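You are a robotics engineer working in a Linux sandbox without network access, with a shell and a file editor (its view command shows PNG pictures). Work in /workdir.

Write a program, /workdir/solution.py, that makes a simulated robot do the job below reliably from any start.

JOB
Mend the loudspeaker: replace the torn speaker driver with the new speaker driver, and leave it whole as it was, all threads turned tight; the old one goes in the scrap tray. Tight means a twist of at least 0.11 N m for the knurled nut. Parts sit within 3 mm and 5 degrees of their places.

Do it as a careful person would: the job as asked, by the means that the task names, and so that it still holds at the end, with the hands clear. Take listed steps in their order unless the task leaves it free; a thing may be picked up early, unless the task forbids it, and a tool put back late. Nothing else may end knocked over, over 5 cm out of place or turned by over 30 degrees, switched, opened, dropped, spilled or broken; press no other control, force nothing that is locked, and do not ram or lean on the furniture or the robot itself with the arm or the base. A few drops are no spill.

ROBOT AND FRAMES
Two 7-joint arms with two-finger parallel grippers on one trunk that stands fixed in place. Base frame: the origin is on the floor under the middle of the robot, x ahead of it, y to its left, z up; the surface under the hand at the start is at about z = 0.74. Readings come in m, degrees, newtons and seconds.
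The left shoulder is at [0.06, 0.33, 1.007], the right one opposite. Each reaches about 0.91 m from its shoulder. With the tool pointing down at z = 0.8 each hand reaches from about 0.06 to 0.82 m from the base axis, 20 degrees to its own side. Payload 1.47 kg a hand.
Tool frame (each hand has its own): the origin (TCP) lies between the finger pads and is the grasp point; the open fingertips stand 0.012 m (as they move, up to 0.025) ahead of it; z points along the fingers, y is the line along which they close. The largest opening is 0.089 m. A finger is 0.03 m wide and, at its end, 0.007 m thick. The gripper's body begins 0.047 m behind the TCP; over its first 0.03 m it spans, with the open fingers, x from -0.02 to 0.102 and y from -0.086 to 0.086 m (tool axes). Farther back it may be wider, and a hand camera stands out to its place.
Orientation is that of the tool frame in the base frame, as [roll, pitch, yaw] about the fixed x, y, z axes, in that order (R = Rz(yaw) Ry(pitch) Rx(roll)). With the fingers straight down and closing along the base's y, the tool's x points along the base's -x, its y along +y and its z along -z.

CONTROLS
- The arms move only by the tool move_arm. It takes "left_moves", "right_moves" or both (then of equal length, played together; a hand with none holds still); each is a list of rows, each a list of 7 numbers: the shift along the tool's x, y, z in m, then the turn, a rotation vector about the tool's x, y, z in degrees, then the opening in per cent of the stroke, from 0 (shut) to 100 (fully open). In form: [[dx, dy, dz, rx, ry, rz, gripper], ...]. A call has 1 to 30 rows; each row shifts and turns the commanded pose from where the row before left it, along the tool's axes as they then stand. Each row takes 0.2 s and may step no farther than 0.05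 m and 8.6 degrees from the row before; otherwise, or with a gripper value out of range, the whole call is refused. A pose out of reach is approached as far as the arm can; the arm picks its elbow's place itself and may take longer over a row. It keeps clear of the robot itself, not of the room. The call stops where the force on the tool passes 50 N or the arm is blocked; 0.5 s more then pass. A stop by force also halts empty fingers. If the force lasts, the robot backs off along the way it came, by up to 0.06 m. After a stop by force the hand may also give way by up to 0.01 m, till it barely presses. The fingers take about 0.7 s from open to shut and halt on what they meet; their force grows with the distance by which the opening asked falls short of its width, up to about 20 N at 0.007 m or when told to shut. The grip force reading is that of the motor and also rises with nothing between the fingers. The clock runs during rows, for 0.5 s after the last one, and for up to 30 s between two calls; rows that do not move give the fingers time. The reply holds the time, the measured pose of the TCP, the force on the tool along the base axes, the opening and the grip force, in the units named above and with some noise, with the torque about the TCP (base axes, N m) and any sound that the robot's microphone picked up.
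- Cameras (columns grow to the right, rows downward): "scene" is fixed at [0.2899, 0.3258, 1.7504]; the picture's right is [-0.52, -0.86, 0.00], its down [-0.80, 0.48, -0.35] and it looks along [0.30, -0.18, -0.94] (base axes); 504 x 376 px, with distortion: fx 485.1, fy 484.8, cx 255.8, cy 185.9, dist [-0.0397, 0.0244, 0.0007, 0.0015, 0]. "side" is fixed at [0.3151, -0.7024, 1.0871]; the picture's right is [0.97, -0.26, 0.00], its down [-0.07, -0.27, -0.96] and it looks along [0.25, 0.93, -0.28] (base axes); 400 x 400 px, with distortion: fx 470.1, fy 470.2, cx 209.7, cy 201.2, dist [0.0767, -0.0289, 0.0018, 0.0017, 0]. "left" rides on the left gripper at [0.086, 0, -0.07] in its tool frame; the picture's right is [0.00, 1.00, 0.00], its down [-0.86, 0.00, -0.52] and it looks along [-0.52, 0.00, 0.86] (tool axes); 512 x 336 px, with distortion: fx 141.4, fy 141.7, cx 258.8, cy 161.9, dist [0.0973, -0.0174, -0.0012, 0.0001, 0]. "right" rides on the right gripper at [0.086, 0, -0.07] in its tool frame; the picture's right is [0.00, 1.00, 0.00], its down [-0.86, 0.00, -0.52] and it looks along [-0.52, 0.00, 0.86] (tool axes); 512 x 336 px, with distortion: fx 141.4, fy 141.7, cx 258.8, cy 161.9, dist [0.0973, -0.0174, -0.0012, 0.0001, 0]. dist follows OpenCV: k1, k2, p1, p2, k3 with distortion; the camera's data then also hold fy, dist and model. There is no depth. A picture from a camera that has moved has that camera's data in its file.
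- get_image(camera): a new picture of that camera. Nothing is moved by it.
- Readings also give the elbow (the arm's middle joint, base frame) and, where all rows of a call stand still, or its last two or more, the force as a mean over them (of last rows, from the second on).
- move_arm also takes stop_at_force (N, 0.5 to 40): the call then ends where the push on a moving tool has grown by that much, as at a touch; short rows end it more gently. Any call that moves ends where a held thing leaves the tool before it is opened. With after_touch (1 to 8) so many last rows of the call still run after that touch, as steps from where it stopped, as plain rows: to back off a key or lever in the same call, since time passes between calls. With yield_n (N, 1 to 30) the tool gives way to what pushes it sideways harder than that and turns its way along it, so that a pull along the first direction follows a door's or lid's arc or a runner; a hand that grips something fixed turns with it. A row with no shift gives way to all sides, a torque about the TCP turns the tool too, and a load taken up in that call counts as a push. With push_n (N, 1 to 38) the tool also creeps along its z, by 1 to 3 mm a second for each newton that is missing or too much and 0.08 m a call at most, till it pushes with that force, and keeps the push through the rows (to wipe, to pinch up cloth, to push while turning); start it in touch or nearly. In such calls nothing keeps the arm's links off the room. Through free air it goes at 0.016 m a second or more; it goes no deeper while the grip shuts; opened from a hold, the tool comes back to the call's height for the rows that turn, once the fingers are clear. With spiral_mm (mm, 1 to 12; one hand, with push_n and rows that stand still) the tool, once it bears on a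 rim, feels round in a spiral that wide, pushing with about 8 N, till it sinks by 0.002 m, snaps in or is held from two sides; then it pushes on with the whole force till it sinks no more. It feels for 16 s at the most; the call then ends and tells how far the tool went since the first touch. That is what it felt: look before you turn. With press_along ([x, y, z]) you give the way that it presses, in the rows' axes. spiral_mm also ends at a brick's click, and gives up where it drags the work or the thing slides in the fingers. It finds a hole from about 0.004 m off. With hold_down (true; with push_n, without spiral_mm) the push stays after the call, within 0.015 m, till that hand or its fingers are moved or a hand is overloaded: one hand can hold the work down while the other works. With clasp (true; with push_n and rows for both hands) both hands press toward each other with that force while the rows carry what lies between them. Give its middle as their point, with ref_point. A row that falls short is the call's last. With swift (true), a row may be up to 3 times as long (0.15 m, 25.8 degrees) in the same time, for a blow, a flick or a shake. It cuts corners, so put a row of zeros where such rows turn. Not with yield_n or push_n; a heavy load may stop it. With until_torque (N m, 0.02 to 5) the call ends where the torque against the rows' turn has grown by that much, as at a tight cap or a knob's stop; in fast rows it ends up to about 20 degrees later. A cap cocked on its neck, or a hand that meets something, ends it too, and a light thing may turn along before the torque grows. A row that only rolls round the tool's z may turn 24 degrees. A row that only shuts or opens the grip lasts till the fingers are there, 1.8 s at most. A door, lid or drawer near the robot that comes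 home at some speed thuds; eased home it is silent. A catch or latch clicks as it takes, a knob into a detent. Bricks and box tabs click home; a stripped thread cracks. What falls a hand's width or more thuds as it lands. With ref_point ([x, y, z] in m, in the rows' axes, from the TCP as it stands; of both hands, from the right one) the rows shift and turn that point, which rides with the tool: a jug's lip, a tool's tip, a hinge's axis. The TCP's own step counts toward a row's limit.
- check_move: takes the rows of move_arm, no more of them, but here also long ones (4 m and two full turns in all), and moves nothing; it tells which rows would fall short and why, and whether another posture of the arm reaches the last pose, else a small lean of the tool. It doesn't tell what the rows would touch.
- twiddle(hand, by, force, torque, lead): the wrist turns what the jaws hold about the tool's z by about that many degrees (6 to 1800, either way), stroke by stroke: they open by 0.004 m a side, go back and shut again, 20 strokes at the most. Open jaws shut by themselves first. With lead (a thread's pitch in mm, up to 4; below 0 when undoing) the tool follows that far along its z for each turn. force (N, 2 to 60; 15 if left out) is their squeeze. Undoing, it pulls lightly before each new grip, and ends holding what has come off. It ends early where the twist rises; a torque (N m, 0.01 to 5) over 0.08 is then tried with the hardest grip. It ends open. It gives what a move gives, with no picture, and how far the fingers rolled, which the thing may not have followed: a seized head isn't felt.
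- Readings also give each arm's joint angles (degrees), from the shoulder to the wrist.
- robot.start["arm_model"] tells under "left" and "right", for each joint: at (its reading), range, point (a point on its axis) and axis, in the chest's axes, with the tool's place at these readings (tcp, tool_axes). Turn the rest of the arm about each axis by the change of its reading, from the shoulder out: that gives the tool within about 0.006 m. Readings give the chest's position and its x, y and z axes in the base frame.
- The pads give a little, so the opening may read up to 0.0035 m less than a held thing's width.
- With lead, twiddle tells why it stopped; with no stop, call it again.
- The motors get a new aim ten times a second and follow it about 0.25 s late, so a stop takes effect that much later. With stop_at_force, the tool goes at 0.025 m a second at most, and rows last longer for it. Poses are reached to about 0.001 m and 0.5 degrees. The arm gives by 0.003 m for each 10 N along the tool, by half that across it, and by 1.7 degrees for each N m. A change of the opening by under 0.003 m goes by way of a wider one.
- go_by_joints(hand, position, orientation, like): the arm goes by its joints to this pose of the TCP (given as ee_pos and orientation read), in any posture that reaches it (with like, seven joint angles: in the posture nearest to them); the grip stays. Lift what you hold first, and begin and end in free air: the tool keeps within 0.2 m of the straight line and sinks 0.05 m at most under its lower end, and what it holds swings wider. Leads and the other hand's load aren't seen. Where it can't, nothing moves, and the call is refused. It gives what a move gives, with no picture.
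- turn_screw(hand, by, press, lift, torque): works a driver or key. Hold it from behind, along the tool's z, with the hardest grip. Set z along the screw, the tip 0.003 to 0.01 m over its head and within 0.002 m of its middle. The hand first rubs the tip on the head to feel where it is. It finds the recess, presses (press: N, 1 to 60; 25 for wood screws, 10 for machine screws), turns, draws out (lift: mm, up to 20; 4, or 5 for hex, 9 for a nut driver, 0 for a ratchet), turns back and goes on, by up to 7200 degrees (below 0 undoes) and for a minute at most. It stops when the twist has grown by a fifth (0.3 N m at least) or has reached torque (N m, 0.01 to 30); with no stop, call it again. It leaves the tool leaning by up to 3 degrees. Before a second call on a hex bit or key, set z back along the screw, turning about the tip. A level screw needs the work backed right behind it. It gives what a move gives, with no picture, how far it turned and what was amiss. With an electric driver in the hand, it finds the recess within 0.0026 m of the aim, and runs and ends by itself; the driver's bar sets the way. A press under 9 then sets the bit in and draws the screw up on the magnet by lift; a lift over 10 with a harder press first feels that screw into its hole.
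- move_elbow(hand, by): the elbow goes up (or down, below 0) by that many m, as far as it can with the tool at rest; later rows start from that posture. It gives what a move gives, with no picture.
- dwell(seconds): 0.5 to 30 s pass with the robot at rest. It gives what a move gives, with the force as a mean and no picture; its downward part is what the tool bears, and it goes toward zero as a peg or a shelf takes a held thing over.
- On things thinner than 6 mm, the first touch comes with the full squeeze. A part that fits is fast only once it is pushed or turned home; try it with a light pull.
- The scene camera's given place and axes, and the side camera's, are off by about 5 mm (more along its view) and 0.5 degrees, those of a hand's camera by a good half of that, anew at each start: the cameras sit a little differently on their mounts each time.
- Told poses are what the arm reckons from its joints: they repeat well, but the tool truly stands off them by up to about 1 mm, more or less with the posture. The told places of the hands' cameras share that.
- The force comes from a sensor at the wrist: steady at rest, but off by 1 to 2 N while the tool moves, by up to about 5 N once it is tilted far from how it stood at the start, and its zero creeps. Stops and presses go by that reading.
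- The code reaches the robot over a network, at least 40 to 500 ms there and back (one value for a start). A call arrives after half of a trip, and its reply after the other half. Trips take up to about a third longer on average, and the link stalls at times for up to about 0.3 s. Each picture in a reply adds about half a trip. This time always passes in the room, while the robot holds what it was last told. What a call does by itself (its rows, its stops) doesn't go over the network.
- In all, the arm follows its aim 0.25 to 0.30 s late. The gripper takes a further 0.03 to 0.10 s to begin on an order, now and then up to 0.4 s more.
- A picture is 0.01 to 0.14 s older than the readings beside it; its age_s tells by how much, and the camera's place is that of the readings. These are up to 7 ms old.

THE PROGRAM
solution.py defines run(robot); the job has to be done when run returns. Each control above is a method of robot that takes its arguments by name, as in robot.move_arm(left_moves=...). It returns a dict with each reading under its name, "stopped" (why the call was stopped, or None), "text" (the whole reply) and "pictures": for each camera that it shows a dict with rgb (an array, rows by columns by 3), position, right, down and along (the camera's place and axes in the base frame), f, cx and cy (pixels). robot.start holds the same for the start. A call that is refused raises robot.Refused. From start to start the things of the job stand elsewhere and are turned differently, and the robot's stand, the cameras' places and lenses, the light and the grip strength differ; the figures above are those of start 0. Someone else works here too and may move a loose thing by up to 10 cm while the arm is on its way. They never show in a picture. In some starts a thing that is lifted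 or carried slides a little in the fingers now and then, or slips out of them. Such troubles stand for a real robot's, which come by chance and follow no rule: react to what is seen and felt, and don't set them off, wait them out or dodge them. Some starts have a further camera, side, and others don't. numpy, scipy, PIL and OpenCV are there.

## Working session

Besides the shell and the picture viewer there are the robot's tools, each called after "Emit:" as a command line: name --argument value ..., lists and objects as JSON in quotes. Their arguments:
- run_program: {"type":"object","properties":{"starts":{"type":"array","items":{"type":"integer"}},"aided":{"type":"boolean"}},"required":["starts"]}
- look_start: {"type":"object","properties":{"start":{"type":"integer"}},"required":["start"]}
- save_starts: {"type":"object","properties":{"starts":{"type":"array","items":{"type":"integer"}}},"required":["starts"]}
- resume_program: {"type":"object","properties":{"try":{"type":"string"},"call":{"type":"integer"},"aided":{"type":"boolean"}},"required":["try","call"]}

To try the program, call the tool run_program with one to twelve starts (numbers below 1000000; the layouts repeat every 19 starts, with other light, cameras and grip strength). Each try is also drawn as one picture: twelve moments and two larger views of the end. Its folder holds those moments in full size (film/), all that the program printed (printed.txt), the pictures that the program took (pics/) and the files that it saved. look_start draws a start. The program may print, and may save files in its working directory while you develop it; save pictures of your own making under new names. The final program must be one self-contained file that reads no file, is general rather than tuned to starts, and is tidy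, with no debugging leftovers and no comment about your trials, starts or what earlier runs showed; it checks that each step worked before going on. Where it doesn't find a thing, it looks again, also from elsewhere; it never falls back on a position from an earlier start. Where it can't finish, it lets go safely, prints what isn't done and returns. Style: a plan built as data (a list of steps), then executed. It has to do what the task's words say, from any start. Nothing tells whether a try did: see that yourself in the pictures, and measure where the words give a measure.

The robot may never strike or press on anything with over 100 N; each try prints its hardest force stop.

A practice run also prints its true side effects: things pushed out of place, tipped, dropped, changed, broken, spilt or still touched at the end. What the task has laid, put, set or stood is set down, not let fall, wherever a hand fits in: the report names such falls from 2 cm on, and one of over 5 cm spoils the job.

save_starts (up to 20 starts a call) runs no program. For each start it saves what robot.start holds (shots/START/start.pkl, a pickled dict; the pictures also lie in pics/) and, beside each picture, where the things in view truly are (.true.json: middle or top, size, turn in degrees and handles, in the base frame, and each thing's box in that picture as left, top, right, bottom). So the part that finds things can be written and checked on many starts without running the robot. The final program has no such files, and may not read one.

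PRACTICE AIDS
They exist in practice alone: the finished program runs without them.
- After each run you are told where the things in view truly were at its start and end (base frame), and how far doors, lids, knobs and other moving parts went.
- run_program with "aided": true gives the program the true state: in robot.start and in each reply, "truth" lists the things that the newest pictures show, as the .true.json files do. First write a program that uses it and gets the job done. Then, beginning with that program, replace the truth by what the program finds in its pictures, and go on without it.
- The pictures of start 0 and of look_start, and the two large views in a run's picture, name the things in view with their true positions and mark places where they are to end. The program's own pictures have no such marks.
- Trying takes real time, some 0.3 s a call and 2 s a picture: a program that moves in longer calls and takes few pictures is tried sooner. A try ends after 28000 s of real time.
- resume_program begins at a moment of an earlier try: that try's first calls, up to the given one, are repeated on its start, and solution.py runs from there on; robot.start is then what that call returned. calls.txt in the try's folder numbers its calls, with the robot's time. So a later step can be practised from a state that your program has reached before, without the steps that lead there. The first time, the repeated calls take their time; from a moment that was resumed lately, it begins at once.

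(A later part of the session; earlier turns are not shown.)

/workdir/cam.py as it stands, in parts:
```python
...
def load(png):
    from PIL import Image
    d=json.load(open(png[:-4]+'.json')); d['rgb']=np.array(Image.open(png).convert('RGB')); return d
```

View /workdir/my/a1.png

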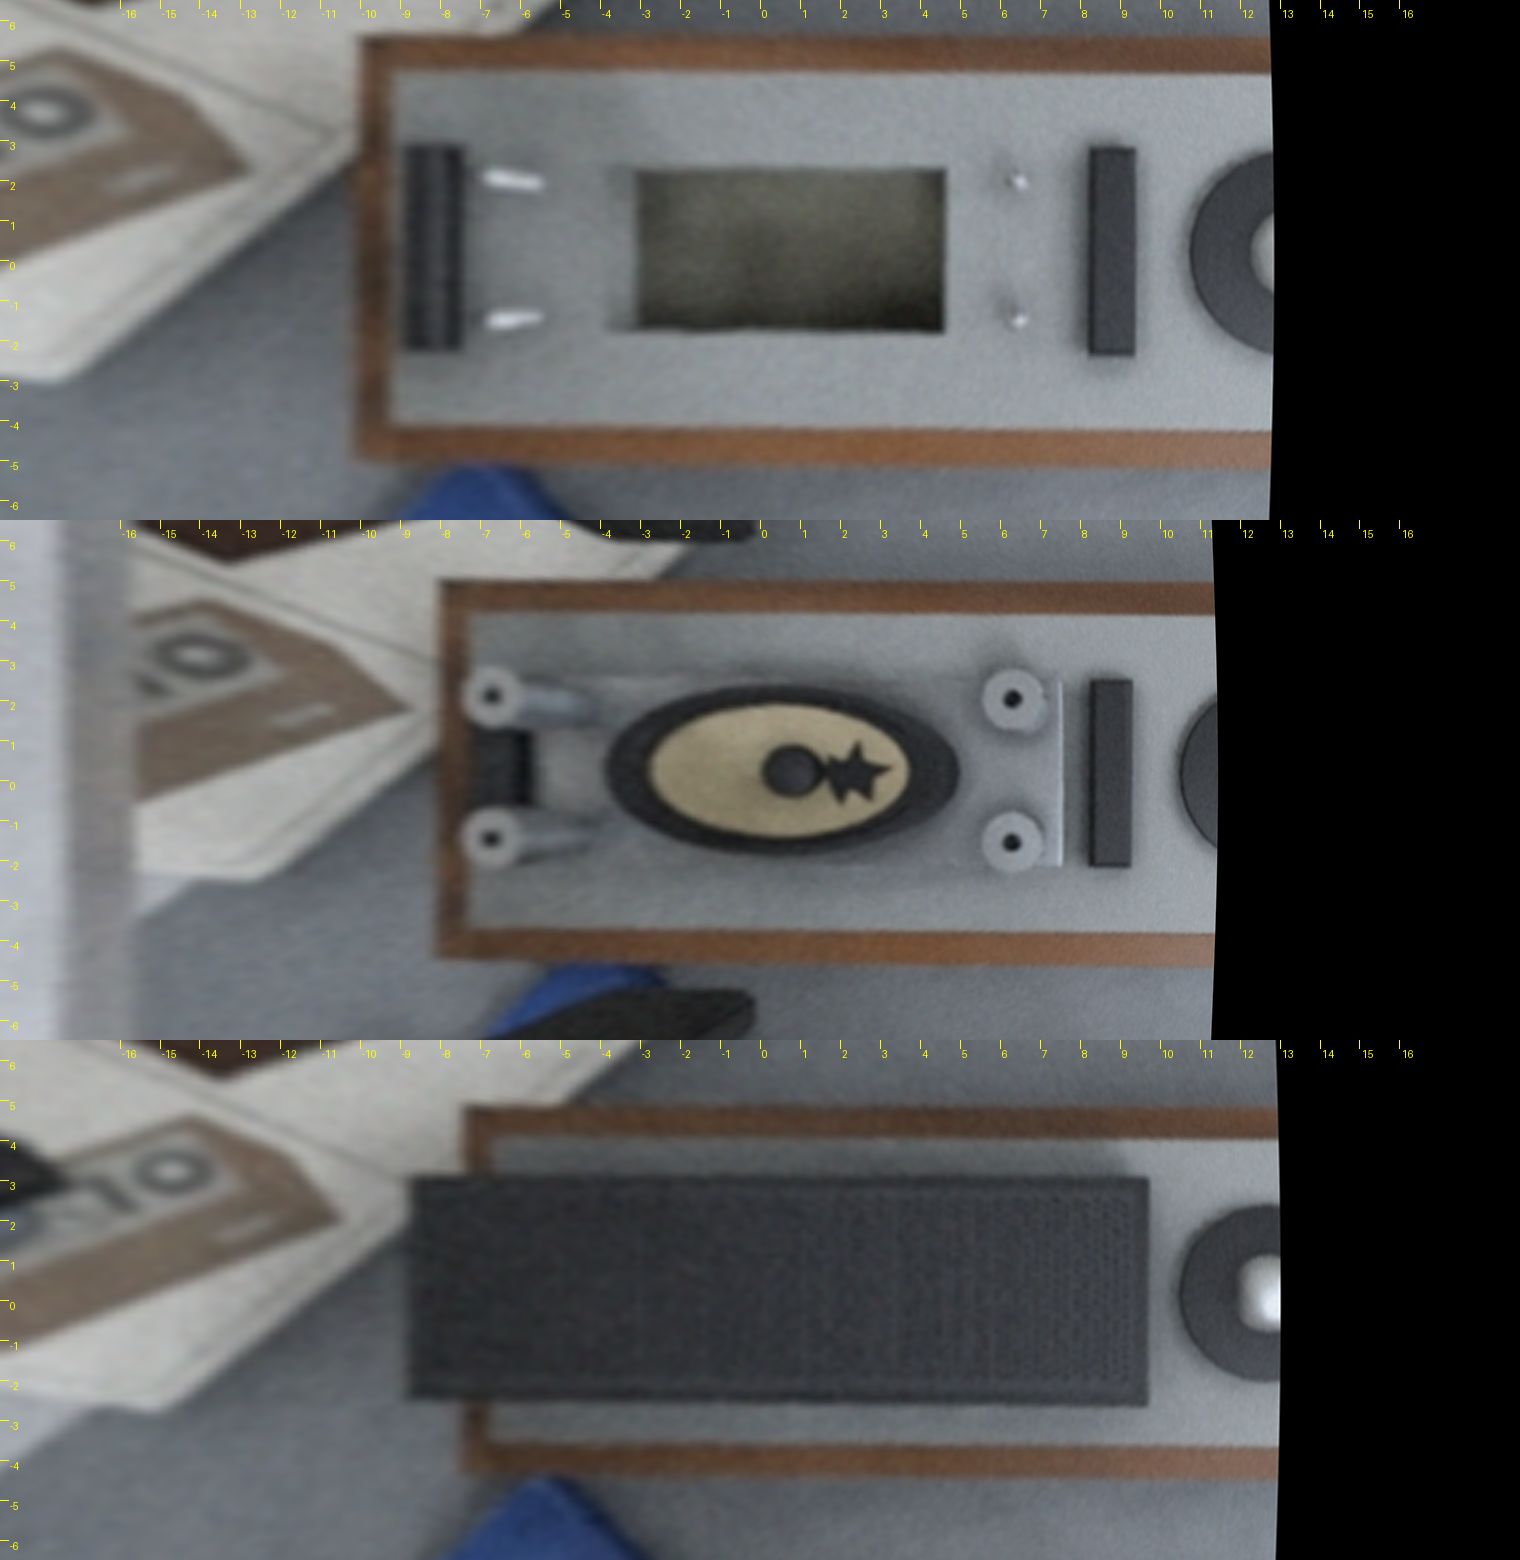

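View /workdir/my/a2.png

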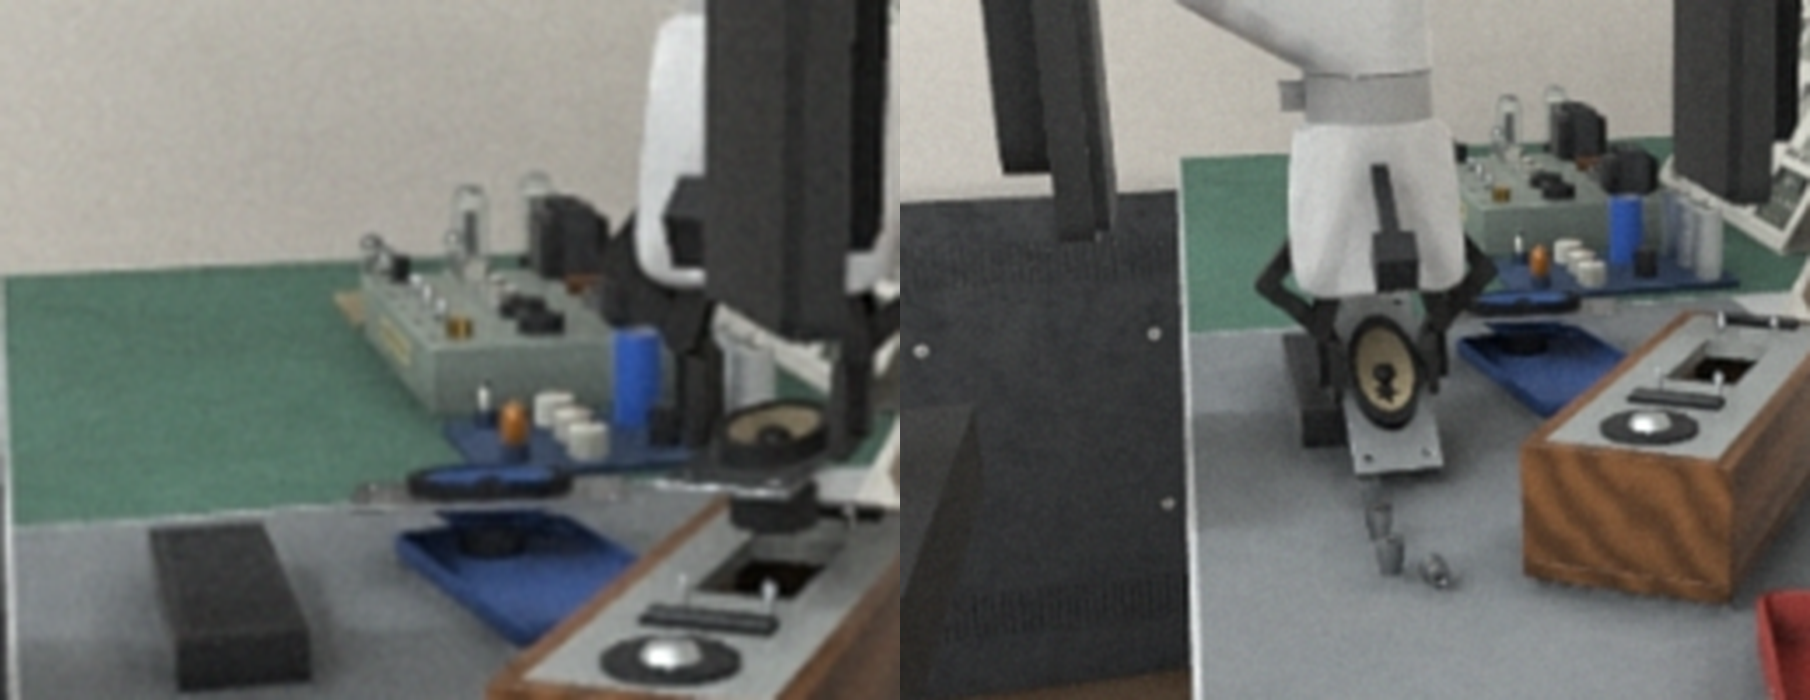

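```bash
cd /workdir && python3 - <<'E'
import json,glob,numpy as np,pickle
from collections import defaultdict
from scipy.spatial.transform import Rotation as Rot
np.set_printoptions(precision=3,suppress=True,linewidth=200)
S=defaultdict(set)
for i in range(19):
    for f in glob.glob(f'shots/{i}/pics/*.true.json'):
        for t in json.load(open(f))['things']:
            S[t['name']].add((tuple(t.get('size',[])),tuple(t.get('foot_top_z',[]))))
    s=pickle.load(open(f'shots/{i}/start.pkl','rb'))
    o=[]
    for h in('left','right'):
        R=Rot.from_euler('xyz',s[h+'_orientation'],degrees=True).as_matrix(); p=s['pictures'][h]
        o+= [np.array(s[h+'_ee_pos']),s[h+'_joint angles'][6]]
    o+=[R.T@(np.array(p['position'])-s[h+'_ee_pos']),R.T@p['along'],round(p['f'],1),p['rgb'].shape,s['chest position'],list(s['pictures'])[-1]]
    print(i,*o)
for k,v in S.items(): print(k,v if len(v)<4 else len(v))
print(s.keys()); print(s['pictures']['left'].keys()); print(s['text'][:200])
E
```

```text
0 [0.412 0.339 1.037] 157.1 [ 0.388 -0.053  1.064] -140.3 [ 0.086 -0.    -0.07 ] [-0.516  0.     0.856] 141.4 (336, 512, 3) [0.0, 0.0001, 1.0071] side
1 [0.375 0.271 1.101] -133.2 [ 0.381 -0.09   1.082] -141.3 [ 0.087  0.    -0.07 ] [-0.518  0.001  0.855] 141.4 (336, 512, 3) [-0.0, 0.0, 1.0071] side
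2 [0.397 0.238 1.08 ] -157.7 [ 0.433 -0.163  1.033] -140.4 [ 0.086  0.    -0.07 ] [-0.517  0.001  0.856] 141.4 (336, 512, 3) [-0.0, 0.0, 1.0069] side
3 [0.402 0.228 1.054] -135.2 [ 0.38  -0.093  1.086] -141.5 [ 0.086  0.    -0.07 ] [-0.518 -0.     0.855] 141.4 (336, 512, 3) [0.0001, 0.0001, 1.0069] side
4 [0.44  0.337 1.009] -165.6 [ 0.463 -0.014  1.102] -140.6 [ 0.087 -0.    -0.07 ] [-0.518  0.001  0.856] 141.4 (336, 512, 3) [-0.0002, -0.0, 1.0069] side
5 [0.477 0.4   1.061] 163.4 [ 0.503 -0.016  1.014] -141.0 [ 0.086 -0.001 -0.071] [-0.517 -0.001  0.856] 141.4 (336, 512, 3) [-0.0001, 0.0001, 1.007] side
6 [0.342 0.192 1.115] -139.0 [ 0.495 -0.09   1.083] -150.1 [ 0.087  0.    -0.07 ] [-0.517 -0.     0.856] 141.4 (336, 512, 3) [0.0001, 0.0, 1.007] side
7 [0.46  0.422 1.091] 146.7 [0.463 0.001 1.05 ] -139.1 [ 0.087 -0.    -0.07 ] [-0.515  0.001  0.857] 141.4 (336, 512, 3) [0.0001, 0.0001, 1.007] side
8 [0.444 0.361 1.067] -161.3 [ 0.456 -0.078  1.007] -147.8 [ 0.086  0.    -0.071] [-0.518 -0.001  0.855] 141.4 (336, 512, 3) [0.0001, 0.0, 1.0069] side
9 [0.402 0.228 1.044] -138.7 [ 0.451 -0.106  1.04 ] -150.3 [ 0.087 -0.    -0.071] [-0.516 -0.001  0.857] 141.4 (336, 512, 3) [0.0, -0.0, 1.0069] side
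10 [0.445 0.309 1.048] -154.7 [ 0.386 -0.065  1.057] -141.0 [ 0.086  0.    -0.07 ] [-0.518 -0.     0.855] 141.4 (336, 512, 3) [0.0001, 0.0001, 1.0068] side
11 [0.367 0.138 1.101] -138.8 [ 0.356 -0.164  1.094] -137.7 [ 0.087  0.    -0.07 ] [-0.518  0.     0.856] 141.4 (336, 512, 3) [0.0, 0.0001, 1.0072] side
12 [0.445 0.277 1.01 ] -158.1 [ 0.452 -0.102  1.008] -149.8 [ 0.086  0.    -0.07 ] [-0.516 -0.     0.857] 141.4 (336, 512, 3) [-0.0, -0.0, 1.007] side
13 [0.409 0.218 1.034] -156.0 [ 0.372 -0.121  1.114] -139.6 [ 0.086 -0.    -0.071] [-0.517  0.001  0.856] 141.4 (336, 512, 3) [-0.0002, 0.0003, 1.0071] side
14 [0.302 0.649 1.021] 131.4 [ 0.449 -0.11   1.029] -150.4 [ 0.087 -0.001 -0.069] [-0.517 -0.001  0.856] 141.4 (336, 512, 3) [-0.0002, 0.0001, 1.007] side
15 [0.401 0.232 1.065] -140.3 [ 0.387 -0.062  1.063] -140.8 [ 0.086  0.    -0.07 ] [-0.518  0.002  0.856] 141.4 (336, 512, 3) [-0.0, 0.0, 1.007] side
16 [0.434 0.161 1.066] -153.5 [ 0.445 -0.127  1.044] -149.0 [ 0.086  0.    -0.07 ] [-0.516 -0.     0.857] 141.4 (336, 512, 3) [-0.0003, 0.0001, 1.0069] side
17 [0.389 0.311 1.07 ] -149.0 [ 0.461 -0.042  1.007] -143.7 [ 0.086 -0.    -0.07 ] [-0.517  0.     0.856] 141.4 (336, 512, 3) [0.0001, -0.0, 1.0069] side
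18 [0.434 0.161 1.062] -152.7 [ 0.433 -0.163  1.043] -140.5 [ 0.086 -0.    -0.071] [-0.517  0.001  0.856] 141.4 (336, 512, 3) [-0.0, 0.0001, 1.0071] side
loudspeaker cabinet {((0.28, 0.11, 0.087), (0.74, 0.827))}
new speaker driver {((0.144, 0.052, 0.043), (0.744, 0.787)), ((0.144, 0.052, 0.043), (0.74, 0.783))}
speaker grille {((0.19, 0.059, 0.026), (0.815, 0.841))}
speaker scrap {((0.194, 0.124), ())}
spares tray {((0.18, 0.1, 0.014), (0.74, 0.754))}
scrap tray {((0.2, 0.13, 0.028), (0.74, 0.768))}
pilot bulb {((0.015, 0.015, 0.034), (0.748, 0.782))}
screen cloth {((), ())}
loudspeaker leaflet {((0.42, 0.193, 0.265), (0.74, 1.005))}
red loom {((), ())}
dict_keys(['stopped', 'text', 'time', 'left_ee_pos', 'left_orientation', 'left_contact_force', 'left_ft_torque', 'left_grip_width', 'left_grip_force', 'left_joint angles', 'left_elbow', 'right_ee_pos', 'right_orientation', 'right_contact_force', 'right_ft_torque', 'right_grip_width', 'right_grip_force', 'right_joint angles', 'right_elbow', 'chest position', 'chest axes', 'pictures', 'arm_model'])
dict_keys(['position', 'right', 'down', 'along', 'f', 'cx', 'cy', 'fy', 'dist', 'model', 'age_s', 'rgb'])
time: 0.0
left_ee_pos: [0.4343, 0.1607, 1.0616]
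left_orientation: [-179.9, 0.0, -180.0]
left_contact_force: [0.0, 0.0, 0.0]
left_ft_torque: [0.0, 0.0, 0.0]
left_grip_width: 0.0888
left_grip_force: 0.1
```

```bash
mkdir -p /workdir/parts && cd /workdir/parts && cat > 1_head.py <<'E'
"""Mend the loudspeaker: grille off, nuts off, driver exchanged, nuts on and tight, grille on.

Lengths are in metres and angles in degrees. A place is (x, y, z, yaw) in the base frame.
"""
from collections import namedtuple

import cv2
import numpy as np
from scipy.optimize import least_squares
from scipy.spatial.transform import Rotation

TABLE = 0.74
BAFFLE = 0.815


class Setback(Exception):
    """A step did not work out; it may be tried again."""


def wrap(angle):
    return (angle + 180.0) % 360.0 - 180.0


def about_z(yaw):
    return Rotation.from_euler("z", yaw, degrees=True).as_matrix()


def pointing_down(yaw):
    """Tool axes with the fingers straight down and the tool's x at this yaw."""
    return about_z(yaw) @ np.diag([1.0, -1.0, -1.0])


def from_place(place, points):
    """Points of a thing's own frame, in the base frame."""
    return np.asarray(points) @ about_z(place[3]).T + place[:3]


def into_place(place, points):
    """Points of the base frame, in a thing's own frame."""
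    return (np.asarray(points) - place[:3]) @ about_z(place[3])


E
cat > 3_motion.py <<'E'
# ------------------------------------------------------------------------------------- one arm

STROKE = 0.0888
REACH = 0.715
UPPER_ARM, FOREARM = (0.293, 0.0525), (0.3425, 0.0775)
WRIST = (0.076, 0.247)


class Arm:
    """One arm with its gripper and camera. It keeps track of the commanded pose (the aim)."""

    def __init__(self, robot, side):
        self.robot, self.side = robot, side
        self.sign = 1 if side == "left" else -1
        self.shoulder = np.array([0.06, 0.33 * self.sign, 1.007])
        self.reply = robot.start
        self.aim, self.axes = self.pose()
        self.opening = min(STROKE, self.read("grip_width"))
        self.mount = np.zeros(6)

    def read(self, name):
        return self.reply[f"{self.side}_{name}"]

    def pose(self):
        axes = Rotation.from_euler("xyz", self.read("orientation"), degrees=True).as_matrix()
        return np.array(self.read("ee_pos")), axes

    def place(self):
        position, axes = self.pose()
        return np.append(position, np.degrees(np.arctan2(axes[1, 0], axes[0, 0])))

    @property
    def yaw(self):
        return np.degrees(np.arctan2(self.axes[1, 0], self.axes[0, 0]))

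    def distance(self, point):
        return np.linalg.norm(np.asarray(point[:2]) - self.shoulder[:2])

    def bearing(self, point):
        """The yaw at which the wrist is in the middle of its range with the tool at this point."""
        return np.degrees(np.arctan2(point[1] - self.shoulder[1], point[0] - self.shoulder[0]))

    def easy_yaw(self, point, yaw):
        """This yaw or its opposite, whichever twists the wrist less."""
        return wrap(yaw if abs(wrap(yaw - self.bearing(point))) <= 90 else yaw + 180)

    def within_reach(self, point):
        """The point, drawn toward the shoulder as far as its height calls for."""
        rise = point[2] + WRIST[1] - self.shoulder[2]
        span = np.hypot(*UPPER_ARM) + np.hypot(*FOREARM) - 0.008
        limit = np.sqrt(span ** 2 - rise ** 2) + WRIST[0]
        share = min(1.0, limit / self.distance(point))
        return np.append(self.shoulder[:2] + share * (point[:2] - self.shoulder[:2]), point[2])

    def posture(self, point, yaw):
        """Joint angles that hold the tool there, pointing down, with the elbow up."""
        out, rise = self.distance(point) - WRIST[0], point[2] + WRIST[1] - self.shoulder[2]
        upper, fore, span = np.hypot(*UPPER_ARM), np.hypot(*FOREARM), np.hypot(out, rise)
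        at_shoulder = np.arccos(min(1.0, (upper ** 2 + span ** 2 - fore ** 2) / (2 * upper * span)))
        at_wrist = np.arccos(min(1.0, (fore ** 2 + span ** 2 - upper ** 2) / (2 * fore * span)))
        lean = np.arctan2(out, rise)
        second = np.degrees(lean - at_shoulder - np.arctan2(*UPPER_ARM[::-1]))
        both = np.degrees(lean + at_wrist + np.arctan2(*FOREARM[::-1]))
        bearing = self.bearing(point)
        return [-self.sign * bearing, second, 0, both - second, 0, 180 - both,
                self.sign * wrap(yaw - bearing)]

    def row(self, shift=(0, 0, 0), turn=(0, 0, 0)):
        return [*map(float, shift), *map(float, turn), float(100 * self.opening / STROKE)]

    def rows_to(self, position, axes, step):
        turn = Rotation.from_matrix(self.axes.T @ axes).as_rotvec(degrees=True)
        shift = position - self.aim
        count = int(np.ceil(max(np.linalg.norm(shift) / step, np.linalg.norm(turn) / 8.0, 1)))
        rows, now = [], self.axes
        for _ in range(count):
            rows.append(self.row(now.T @ shift / count, turn / count))
            now = now @ Rotation.from_rotvec(turn / count, degrees=True).as_matrix()
        return rows

    def rows_turning(self, angle, per_row=24.0):
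        """Rows that roll the tool about its own axis; a positive angle is anticlockwise from above."""
        count = int(np.ceil(abs(angle) / per_row - 1e-6))
        return [self.row(turn=(0, 0, -angle / count)) for _ in range(count)]

    def play(self, rows, **options):
        """Run the rows. Returns why they were cut short, or None."""
        for first in range(0, len(rows), 30):
            part, start = rows[first:first + 30], self.aim
            self.reply = self.robot.move_arm(**{f"{self.side}_moves": part}, **options)
            for row in part:
                self.aim = self.aim + self.axes @ row[:3]
                self.axes = self.axes @ Rotation.from_rotvec(row[3:6], degrees=True).as_matrix()
            stopped = self.reply["stopped"]
            position, axes = self.pose()
            way = self.aim - start
            if stopped and "row's line" in stopped and way @ way > 1e-8:
                self.aim = start + way * (way @ (position - start)) / (way @ way)
            elif stopped or "push_n" in options or np.linalg.norm(position - self.aim) > 0.004:
                self.aim, self.axes = position, axes
            if stopped:
                return stopped
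        return None

    def move(self, position, axes=None, step=0.04, **options):
        """Go straight to a pose."""
        position = np.array(position[:3], float)
        axes = self.axes if axes is None else axes
        return self.play(self.rows_to(position, axes, step), **options)

    def glide(self, position, yaw=None, step=0.04):
        """Go straight through free air, pointing down, and make sure of having arrived."""
        position = np.array(position[:3], float)
        yaw = self.yaw if yaw is None else yaw
        twist = wrap(yaw - self.bearing(position)) - wrap(self.yaw - self.bearing(self.aim))
        if abs(twist) > 30:
            self.play(self.rows_turning(twist))
        for _ in range(2):
            stopped = self.move(position, pointing_down(yaw), step)
            if stopped:
                raise Setback(f"the {self.side} arm was {stopped}")
            if self.miss(position, yaw) < 0.0015:
                return
            self.aim, self.axes = self.pose()
        if self.miss(position, yaw) > 0.004:
            raise Setback(f"the {self.side} hand cannot get to {np.round(position, 3)}")

    def miss(self, position, yaw):
        """How far the tool is off a pose, counting 0.002 for each degree."""
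        here, axes = self.pose()
        angle = Rotation.from_matrix(axes.T @ pointing_down(yaw)).magnitude()
        return max(np.linalg.norm(here - position), 0.002 * np.degrees(angle))

    def travel(self, position, yaw):
        """Go by the joints, which also restores the elbow-up posture and a known aim."""
        position = np.array(position[:3], float)
        try:
            self.reply = self.robot.go_by_joints(
                hand=self.side, position=position.tolist(), orientation=[180.0, 0.0, float(wrap(yaw))],
                like=[float(angle) for angle in self.posture(position, yaw)])
        except self.robot.Refused:
            return self.glide(position, yaw)
        if self.reply["stopped"] or self.miss(position, yaw) > 0.004:
            self.aim, self.axes = self.pose()
            raise Setback(f"the {self.side} arm did not arrive: {self.reply['stopped']}")
        self.aim, self.axes = position, pointing_down(yaw)

    def rise(self, height, step=0.04):
        """Go straight up to at least this height."""
        if self.aim[2] < height:
            return self.move(self.within_reach(np.append(self.aim[:2], height)), step=step)

    def lower(self, height, force=3.0, step=0.003):
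        """Go straight down to this height or to a touch. Returns whether it touched."""
        return self.move([*self.aim[:2], height], step=step, stop_at_force=force) is not None

    def fingers(self, opening):
        """Set the opening and return the width that the fingers come to."""
        self.opening = opening
        self.play([self.row()])
        return self.read("grip_width")

    def load(self):
        """The upward force on the resting tool."""
        self.play([self.row()] * 3)
        return self.read("mean force")[2]

    def look(self):
        picture = self.robot.get_image(camera=self.side)["pictures"][self.side]
        return View(picture, self.mount, self.pose(), self.read("grip_width"))


E
cat > 2_vision.py <<'E'
class View:
    def __init__(s,*a): s.a=a
E
cat > 8_dev.py <<'E'

import pickle
_n=[0]; TRUTH={}
def note_truth(rep):
    names={}
    for t in rep.get('truth') or []: names.setdefault(t['name'],[]).append(t)
    TRUTH.update(names)
def dev_look(self):
    rep=self.robot.get_image(camera=self.side); note_truth(rep); picture=rep['pictures'][self.side]; _n[0]+=1
    pickle.dump(dict(pic=picture,pose=self.pose(),width=self.read('grip_width'),side=self.side,truth=dict(TRUTH),mount=self.mount.copy()),open(f'v{_n[0]:03d}_{self.side}.pkl','wb'))
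    return View(picture,self.mount,self.pose(),self.read('grip_width'))
Arm.look=dev_look
def dev_scene(robot):
    rep=robot.get_image(camera='scene'); note_truth(rep); _n[0]+=1
    pickle.dump(dict(pic=rep['pictures']['scene'],pose=None,width=None,side='scene',truth=dict(TRUTH),mount=None),open(f'v{_n[0]:03d}_scene.pkl','wb'))
E
cat > collect.py <<'E'
def run(robot):
    note_truth(robot.start)
    L,R=Arm(robot,'left'),Arm(robot,'right')
    R.travel([0.45,-0.2,1.06],90); R.look()
    R.travel([0.25,-0.55,1.08],0)
    L.travel([0.45,0.05,1.06],-90); L.look()
    L.travel([0.45,0.38,1.06],-90); L.look()
    L.travel([0.25,0.55,1.08],0); dev_scene(robot)
    g=TRUTH['speaker grille'][0]; c=L.within_reach(np.array([*g['centre'][:2],0.93]))
    L.travel(c+[0,0,0.03],L.bearing(c)-135); L.glide(c); L.look()
    for k in range(3):
        L.play(L.rows_turning(90)); L.look()
    L.glide(L.within_reach(np.array([*g['centre'][:2],0.89])),g['yaw']); L.look()
    L.rise(0.96)
    d=TRUTH['new speaker driver'][0]; c=L.within_reach(np.array([*d['centre'][:2],0.93])); y=L.easy_yaw(c,d['yaw'])
    L.travel(c,y); L.look()
    L.glide(L.within_reach(np.array([*d['centre'][:2],0.85])),y); L.look()
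    print(L.reply['time'],L.read('joint angles'))
E
cd /workdir && cat parts/1_head.py parts/2_vision.py parts/3_motion.py parts/8_dev.py parts/collect.py > solution.py
```

```text
(no output)
```

Emit:
run_program --starts '[0,1,2,3,4,5,6,7,8,9]' --aided true

```text
start 0: the program ran to its end; ended at 38 s after 26 calls; force stops 0; side effects: none; picture: runs/014_start0/film.png
truly, at the start (base frame, m): loudspeaker cabinet middle [0.588, 0.153, 0.783], turned -124.0 degrees; new speaker driver middle [0.548, 0.477, 0.765], turned 170.0 degrees; speaker grille middle [0.606, 0.18, 0.828], turned -124.0 degrees; speaker scrap top [0.593, -0.145, 0.744], turned -104.0 degrees; spares tray middle [0.562, 0.416, 0.747], turned -80.0 degrees; scrap tray middle [0.593, -0.145, 0.754], turned -104.0 degrees
truly, at the end (base frame, m): loudspeaker cabinet middle [0.588, 0.153, 0.783], turned -124.0 degrees; new speaker driver middle [0.548, 0.477, 0.765], turned 170.0 degrees; speaker grille middle [0.606, 0.18, 0.828], turned -124.0 degrees; speaker scrap top [0.593, -0.145, 0.744], turned -104.0 degrees; spares tray middle [0.562, 0.416, 0.747], turned -80.0 degrees; pilot bulb middle [0.6, 0.66, 0.765], turned -90.0 degrees; control knob middle [0.645, 0.66, 0.756], turned -40.0 degrees; fuse cap middle [0.697, 0.67, 0.761], turned -90.0 degrees; control knob middle [0.647, 0.705, 0.756], turned -125.0 degrees; screening can middle [0.75, 0.657, 0.778], turned -90.0 degrees; fittings board middle [0.675, 0.705, 0.75], turned -90.0 degrees; cartridge fuse middle [0.6, 0.75, 0.764], turned -90.0 degrees; control knob middle [0.645, 0.75, 0.756], turned -70.0 degrees; smoothing capacitor middle [0.697, 0.735, 0.778], turned -90.0 degrees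; screening can middle [0.75, 0.705, 0.778], turned -90.0 degrees; screening can middle [0.75, 0.753, 0.778], turned -90.0 degrees
37.4 [-16.4, 15.9, -0.3, 117.2, 0.0, 46.8, -26.9]

start 1: the program ran to its end; ended at 34 s after 26 calls; force stops 0; side effects: none; picture: runs/014_start1/film.png
truly, at the start (base frame, m): loudspeaker cabinet middle [0.717, 0.173, 0.783], turned -94.0 degrees; new speaker driver middle [0.497, 0.45, 0.761], turned 15.0 degrees; speaker grille middle [0.719, 0.205, 0.828], turned -94.0 degrees; speaker scrap top [0.597, -0.167, 0.744], turned -69.0 degrees; scrap tray middle [0.597, -0.167, 0.754], turned -69.0 degrees
truly, at the end (base frame, m): loudspeaker cabinet middle [0.717, 0.173, 0.783], turned -94.0 degrees; new speaker driver middle [0.497, 0.45, 0.761], turned 15.0 degrees; speaker grille middle [0.719, 0.205, 0.828], turned -94.0 degrees; speaker scrap top [0.597, -0.167, 0.744], turned -69.0 degrees; spares tray middle [0.649, 0.476, 0.747], turned -106.0 degrees; pilot bulb middle [0.65, 0.66, 0.765], turned -90.0 degrees; control knob middle [0.695, 0.66, 0.756], turned -40.0 degrees; fittings board middle [0.725, 0.705, 0.75], turned -90.0 degrees
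33.5 [-12.2, 6.7, -3.1, 129.7, 0.3, 43.9, -0.6]

start 2: the program ran to its end; ended at 32 s after 26 calls; force stops 0; side effects: none; picture: runs/014_start2/film.png
truly, at the start (base frame, m): loudspeaker cabinet middle [0.528, 0.06, 0.783], turned -104.0 degrees; new speaker driver middle [0.719, 0.27, 0.761], turned 33.0 degrees; speaker grille middle [0.535, 0.091, 0.828], turned -104.0 degrees; speaker scrap top [0.614, -0.221, 0.744], turned -102.0 degrees; scrap tray middle [0.614, -0.221, 0.754], turned -102.0 degrees; spares tray middle [0.589, 0.387, 0.747], turned -125.0 degrees
truly, at the end (base frame, m): loudspeaker cabinet middle [0.528, 0.06, 0.783], turned -104.0 degrees; new speaker driver middle [0.719, 0.27, 0.761], turned 33.0 degrees; speaker grille middle [0.535, 0.091, 0.828], turned -104.0 degrees; speaker scrap top [0.614, -0.221, 0.744], turned -102.0 degrees; spares tray middle [0.589, 0.387, 0.747], turned -125.0 degrees; loudspeaker leaflet middle [0.926, 0.128, 0.873], turned -88.0 degrees; screening can middle [0.8, 0.557, 0.778], turned -90.0 degrees; control knob middle [0.697, 0.605, 0.756], turned -125.0 degrees; screening can middle [0.8, 0.605, 0.778], turned -90.0 degrees; fittings board middle [0.725, 0.605, 0.75], turned -90.0 degrees; smoothing capacitor middle [0.747, 0.635, 0.778], turned -90.0 degrees; control knob middle [0.695, 0.65, 0.756], turned -70.0 degrees; screening can middle [0.8, 0.653, 0.778], turned -90.0 degrees
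31.7 [5.8, 45.0, -0.8, 70.9, 0.7, 64.3, 37.7]

start 3: the program ran to its end; ended at 32 s after 27 calls; force stops 0; side effects: none; picture: runs/014_start3/film.png
truly, at the start (base frame, m): loudspeaker cabinet middle [0.616, 0.158, 0.783], turned -132.0 degrees; new speaker driver middle [0.771, 0.427, 0.761], turned 99.0 degrees; speaker grille middle [0.638, 0.182, 0.828], turned -132.0 degrees; speaker scrap top [0.617, -0.114, 0.744], turned -107.0 degrees; scrap tray middle [0.617, -0.114, 0.754], turned -107.0 degrees; spares tray middle [0.613, 0.468, 0.747], turned -96.0 degrees
truly, at the end (base frame, m): loudspeaker cabinet middle [0.616, 0.158, 0.783], turned -132.0 degrees; new speaker driver middle [0.771, 0.427, 0.761], turned 99.0 degrees; speaker grille middle [0.638, 0.182, 0.828], turned -132.0 degrees; speaker scrap top [0.617, -0.114, 0.744], turned -107.0 degrees; spares tray middle [0.613, 0.468, 0.747], turned -96.0 degrees; control knob middle [0.745, 0.66, 0.756], turned -40.0 degrees; screening can middle [0.85, 0.657, 0.778], turned -90.0 degrees; pilot bulb middle [0.7, 0.66, 0.765], turned -90.0 degrees; loudspeaker leaflet middle [0.947, 0.24, 0.873], turned -86.0 degrees; fuse cap middle [0.797, 0.67, 0.761], turned -90.0 degrees; control knob middle [0.747, 0.705, 0.756], turned -125.0 degrees; fittings board middle [0.775, 0.705, 0.75], turned -90.0 degrees; screening can middle [0.85, 0.705, 0.778], turned -90.0 degrees; smoothing capacitor middle [0.797, 0.735, 0.778], turned -90.0 degrees; control knob middle [0.745, 0.75, 0.756], turned -70.0 degrees; cartridge fuse middle [0.7, 0.75, 0.764], turned -90.0 degrees
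31.6 [-7.8, 61.9, -0.1, 41.0, 0.1, 77.1, -88.8]

start 4: the program ran to its end; ended at 29 s after 26 calls; force stops 0; side effects: none; picture: runs/014_start4/film.png
truly, at the start (base frame, m): loudspeaker cabinet middle [0.465, 0.17, 0.783], turned -112.0 degrees; new speaker driver middle [0.486, 0.511, 0.761], turned -107.0 degrees; speaker grille middle [0.477, 0.199, 0.828], turned -112.0 degrees; speaker scrap top [0.558, -0.128, 0.744], turned -84.0 degrees; spares tray middle [0.617, 0.431, 0.747], turned -84.0 degrees; scrap tray middle [0.558, -0.128, 0.754], turned -84.0 degrees; pilot bulb middle [0.6, 0.66, 0.765], turned -90.0 degrees
truly, at the end (base frame, m): loudspeaker cabinet middle [0.465, 0.17, 0.783], turned -112.0 degrees; new speaker driver middle [0.486, 0.511, 0.761], turned -107.0 degrees; speaker grille middle [0.477, 0.199, 0.828], turned -112.0 degrees; speaker scrap top [0.558, -0.128, 0.744], turned -84.0 degrees; spares tray middle [0.617, 0.431, 0.747], turned -84.0 degrees; pilot bulb middle [0.6, 0.66, 0.765], turned -90.0 degrees; control knob middle [0.645, 0.66, 0.756], turned -40.0 degrees; control knob middle [0.647, 0.705, 0.756], turned -125.0 degrees; fuse cap middle [0.697, 0.67, 0.761], turned -90.0 degrees; fittings board middle [0.675, 0.705, 0.75], turned -90.0 degrees; control knob middle [0.645, 0.75, 0.756], turned -70.0 degrees; screening can middle [0.75, 0.657, 0.778], turned -90.0 degrees; smoothing capacitor middle [0.697, 0.735, 0.778], turned -90.0 degrees; screening can middle [0.75, 0.705, 0.778], turned -90.0 degrees; screening can middle [0.75, 0.753, 0.778], turned -90.0 degrees
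28.6 [-10.5, 8.4, -12.7, 127.8, 2.5, 44.0, 48.1]

start 5: the program ran to its end; ended at 39 s after 26 calls; force stops 0; side effects: none; picture: runs/014_start5/film.png
truly, at the start (base frame, m): loudspeaker cabinet middle [0.583, 0.189, 0.783], turned -102.0 degrees; new speaker driver middle [0.552, 0.443, 0.765], turned -76.0 degrees; speaker grille middle [0.59, 0.22, 0.828], turned -102.0 degrees; speaker scrap top [0.522, -0.099, 0.744], turned -129.0 degrees; scrap tray middle [0.522, -0.099, 0.754], turned -129.0 degrees; spares tray middle [0.531, 0.489, 0.747], turned -85.0 degrees; screen cloth middle [0.809, -0.122, 0.753], its own corners [[0.691, -0.226, 0.741], [0.902, -0.226, 0.741], [0.919, -0.029, 0.744], [0.701, -0.024, 0.742]], 43% lying open; loudspeaker leaflet middle [0.825, 0.339, 0.873], turned -100.0 degrees; red loom middle [0.62, -0.336, 0.743]; pilot bulb middle [0.6, 0.71, 0.765], turned -90.0 degrees
truly, at the end (base frame, m): loudspeaker cabinet middle [0.583, 0.189, 0.783], turned -102.0 degrees; new speaker driver middle [0.552, 0.443, 0.765], turned -76.0 degrees; speaker grille middle [0.59, 0.22, 0.828], turned -102.0 degrees; speaker scrap top [0.522, -0.099, 0.744], turned -129.0 degrees; spares tray middle [0.531, 0.489, 0.747], turned -85.0 degrees; pilot bulb middle [0.6, 0.71, 0.765], turned -90.0 degrees; loudspeaker leaflet middle [0.825, 0.339, 0.873], turned -100.0 degrees; control knob middle [0.645, 0.71, 0.756], turned -40.0 degrees; fuse cap middle [0.697, 0.72, 0.761], turned -90.0 degrees; screening can middle [0.75, 0.707, 0.778], turned -90.0 degrees; fittings board middle [0.675, 0.755, 0.75], turned -90.0 degrees; screening can middle [0.75, 0.755, 0.778], turned -90.0 degrees; smoothing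 capacitor middle [0.697, 0.785, 0.778], turned -90.0 degrees; control knob middle [0.645, 0.8, 0.756], turned -70.0 degrees; screening can middle [0.75, 0.803, 0.778], turned -90.0 degrees
38.0 [-11.8, 15.2, -1.3, 118.1, 0.7, 46.7, -89.4]

start 6: the program ran to its end; ended at 36 s after 26 calls; force stops 0; side effects: none; picture: runs/014_start6/film.png
truly, at the start (base frame, m): loudspeaker cabinet middle [0.659, 0.136, 0.783], turned -131.0 degrees; new speaker driver middle [0.633, 0.494, 0.765], turned -83.0 degrees; speaker grille middle [0.681, 0.16, 0.828], turned -131.0 degrees; speaker scrap top [0.693, -0.163, 0.744], turned -99.0 degrees; scrap tray middle [0.693, -0.163, 0.754], turned -99.0 degrees
truly, at the end (base frame, m): loudspeaker cabinet middle [0.659, 0.136, 0.783], turned -131.0 degrees; new speaker driver middle [0.633, 0.494, 0.765], turned -83.0 degrees; speaker grille middle [0.681, 0.16, 0.828], turned -131.0 degrees; speaker scrap top [0.693, -0.163, 0.744], turned -99.0 degrees; spares tray middle [0.619, 0.463, 0.747], turned -108.0 degrees; pilot bulb middle [0.7, 0.66, 0.765], turned -90.0 degrees; control knob middle [0.745, 0.66, 0.756], turned -40.0 degrees; fuse cap middle [0.797, 0.67, 0.761], turned -90.0 degrees; control knob middle [0.747, 0.705, 0.756], turned -125.0 degrees; fittings board middle [0.775, 0.705, 0.75], turned -90.0 degrees; screening can middle [0.85, 0.657, 0.778], turned -90.0 degrees; control knob middle [0.745, 0.75, 0.756], turned -70.0 degrees; smoothing capacitor middle [0.797, 0.735, 0.778], turned -90.0 degrees; screening can middle [0.85, 0.705, 0.778], turned -90.0 degrees; loudspeaker leaflet middle [0.933, 0.215, 0.873], turned -85.0 degrees
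35.4 [-14.5, 31.1, -1.8, 94.0, 1.2, 55.0, 80.2]

start 7: the program ran to its end; ended at 32 s after 26 calls; force stops 0; side effects: none; picture: runs/014_start7/film.png
truly, at the start (base frame, m): loudspeaker cabinet middle [0.55, 0.23, 0.783], turned -120.0 degrees; new speaker driver middle [0.753, 0.416, 0.761], turned 136.0 degrees; speaker grille middle [0.566, 0.257, 0.828], turned -120.0 degrees; speaker scrap top [0.698, -0.047, 0.744], turned -87.0 degrees; scrap tray middle [0.698, -0.047, 0.754], turned -87.0 degrees; spares tray middle [0.661, 0.521, 0.747], turned -106.0 degrees
truly, at the end (base frame, m): loudspeaker cabinet middle [0.55, 0.23, 0.783], turned -120.0 degrees; new speaker driver middle [0.753, 0.416, 0.761], turned 136.0 degrees; speaker grille middle [0.566, 0.257, 0.828], turned -120.0 degrees; speaker scrap top [0.698, -0.047, 0.744], turned -87.0 degrees; spares tray middle [0.661, 0.521, 0.747], turned -106.0 degrees; loudspeaker leaflet middle [0.936, 0.267, 0.873], turned -90.0 degrees; screening can middle [0.85, 0.707, 0.778], turned -90.0 degrees; fuse cap middle [0.797, 0.72, 0.761], turned -90.0 degrees; fittings board middle [0.775, 0.755, 0.75], turned -90.0 degrees; screening can middle [0.85, 0.755, 0.778], turned -90.0 degrees; smoothing capacitor middle [0.797, 0.785, 0.778], turned -90.0 degrees; control knob middle [0.745, 0.8, 0.756], turned -70.0 degrees; screening can middle [0.85, 0.803, 0.778], turned -90.0 degrees
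31.4 [-7.6, 56.5, 1.0, 50.6, -0.8, 73.0, -51.1]

start 8: the program ran to its end; ended at 30 s after 26 calls; force stops 0; side effects: none; picture: runs/014_start8/film.png
truly, at the start (base frame, m): loudspeaker cabinet middle [0.587, 0.216, 0.783], turned -63.0 degrees; new speaker driver middle [0.587, 0.535, 0.765], turned -75.0 degrees; speaker grille middle [0.572, 0.244, 0.828], turned -63.0 degrees; speaker scrap top [0.601, -0.059, 0.744], turned -89.0 degrees; scrap tray middle [0.601, -0.059, 0.754], turned -89.0 degrees; spares tray middle [0.621, 0.519, 0.747], turned -73.0 degrees
truly, at the end (base frame, m): loudspeaker cabinet middle [0.587, 0.216, 0.783], turned -63.0 degrees; new speaker driver middle [0.587, 0.535, 0.765], turned -75.0 degrees; speaker grille middle [0.572, 0.244, 0.828], turned -63.0 degrees; speaker scrap top [0.601, -0.059, 0.744], turned -89.0 degrees; spares tray middle [0.621, 0.519, 0.747], turned -73.0 degrees; pilot bulb middle [0.7, 0.71, 0.765], turned -90.0 degrees; control knob middle [0.745, 0.71, 0.756], turned -40.0 degrees; control knob middle [0.747, 0.755, 0.756], turned -125.0 degrees; fuse cap middle [0.797, 0.72, 0.761], turned -90.0 degrees; fittings board middle [0.775, 0.755, 0.75], turned -90.0 degrees; screening can middle [0.85, 0.707, 0.778], turned -90.0 degrees; control knob middle [0.745, 0.8, 0.756], turned -70.0 degrees; smoothing capacitor middle [0.797, 0.785, 0.778], turned -90.0 degrees; screening can middle [0.85, 0.755, 0.778], turned -90.0 degrees; screening can middle [0.85, 0.803, 0.778], turned -90.0 degrees; loudspeaker leaflet middle [0.961, 0.333, 0.873], turned -104.0 degrees
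30.0 [-19.1, 25.6, -2.4, 102.7, 1.3, 51.9, 82.7]

start 9: the program ran to its end; ended at 33 s after 26 calls; force stops 0; side effects: none; picture: runs/014_start9/film.png
truly, at the start (base frame, m): loudspeaker cabinet middle [0.54, 0.08, 0.783], turned -110.0 degrees; new speaker driver middle [0.606, 0.436, 0.765], turned -80.0 degrees; speaker grille middle [0.551, 0.11, 0.828], turned -110.0 degrees; speaker scrap top [0.597, -0.245, 0.744], turned -92.0 degrees; scrap tray middle [0.597, -0.245, 0.754], turned -92.0 degrees; spares tray middle [0.597, 0.383, 0.747], turned -70.0 degrees
truly, at the end (base frame, m): loudspeaker cabinet middle [0.54, 0.08, 0.783], turned -110.0 degrees; new speaker driver middle [0.606, 0.436, 0.765], turned -80.0 degrees; speaker grille middle [0.551, 0.11, 0.828], turned -110.0 degrees; speaker scrap top [0.597, -0.245, 0.744], turned -92.0 degrees; spares tray middle [0.597, 0.383, 0.747], turned -70.0 degrees; pilot bulb middle [0.6, 0.56, 0.765], turned -90.0 degrees; control knob middle [0.645, 0.56, 0.756], turned -40.0 degrees; fuse cap middle [0.697, 0.57, 0.761], turned -90.0 degrees; control knob middle [0.647, 0.605, 0.756], turned -125.0 degrees; screening can middle [0.75, 0.557, 0.778], turned -90.0 degrees; fittings board middle [0.675, 0.605, 0.75], turned -90.0 degrees; screening can middle [0.75, 0.605, 0.778], turned -90.0 degrees; loudspeaker leaflet middle [0.832, 0.184, 0.873], turned -84.0 degrees; amplifier chassis middle [0.67, 0.86, 0.794], turned -90.0 degrees
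33.1 [-9.3, 23.9, -1.9, 105.3, 0.9, 51.0, 88.6]
```

```bash
cd /workdir; ls runs | tail -10; ls runs/014_start0
```

```text
014_start0
014_start1
014_start2
014_start3
014_start4
014_start5
014_start6
014_start7
014_start8
014_start9
calls.txt
film
film.png
pics
printed.txt
solution.py
v001_right.pkl
v002_left.pkl
v003_left.pkl
v004_scene.pkl
v005_left.pkl
v006_left.pkl
v007_left.pkl
v008_left.pkl
v009_left.pkl
v010_left.pkl
v011_left.pkl
```

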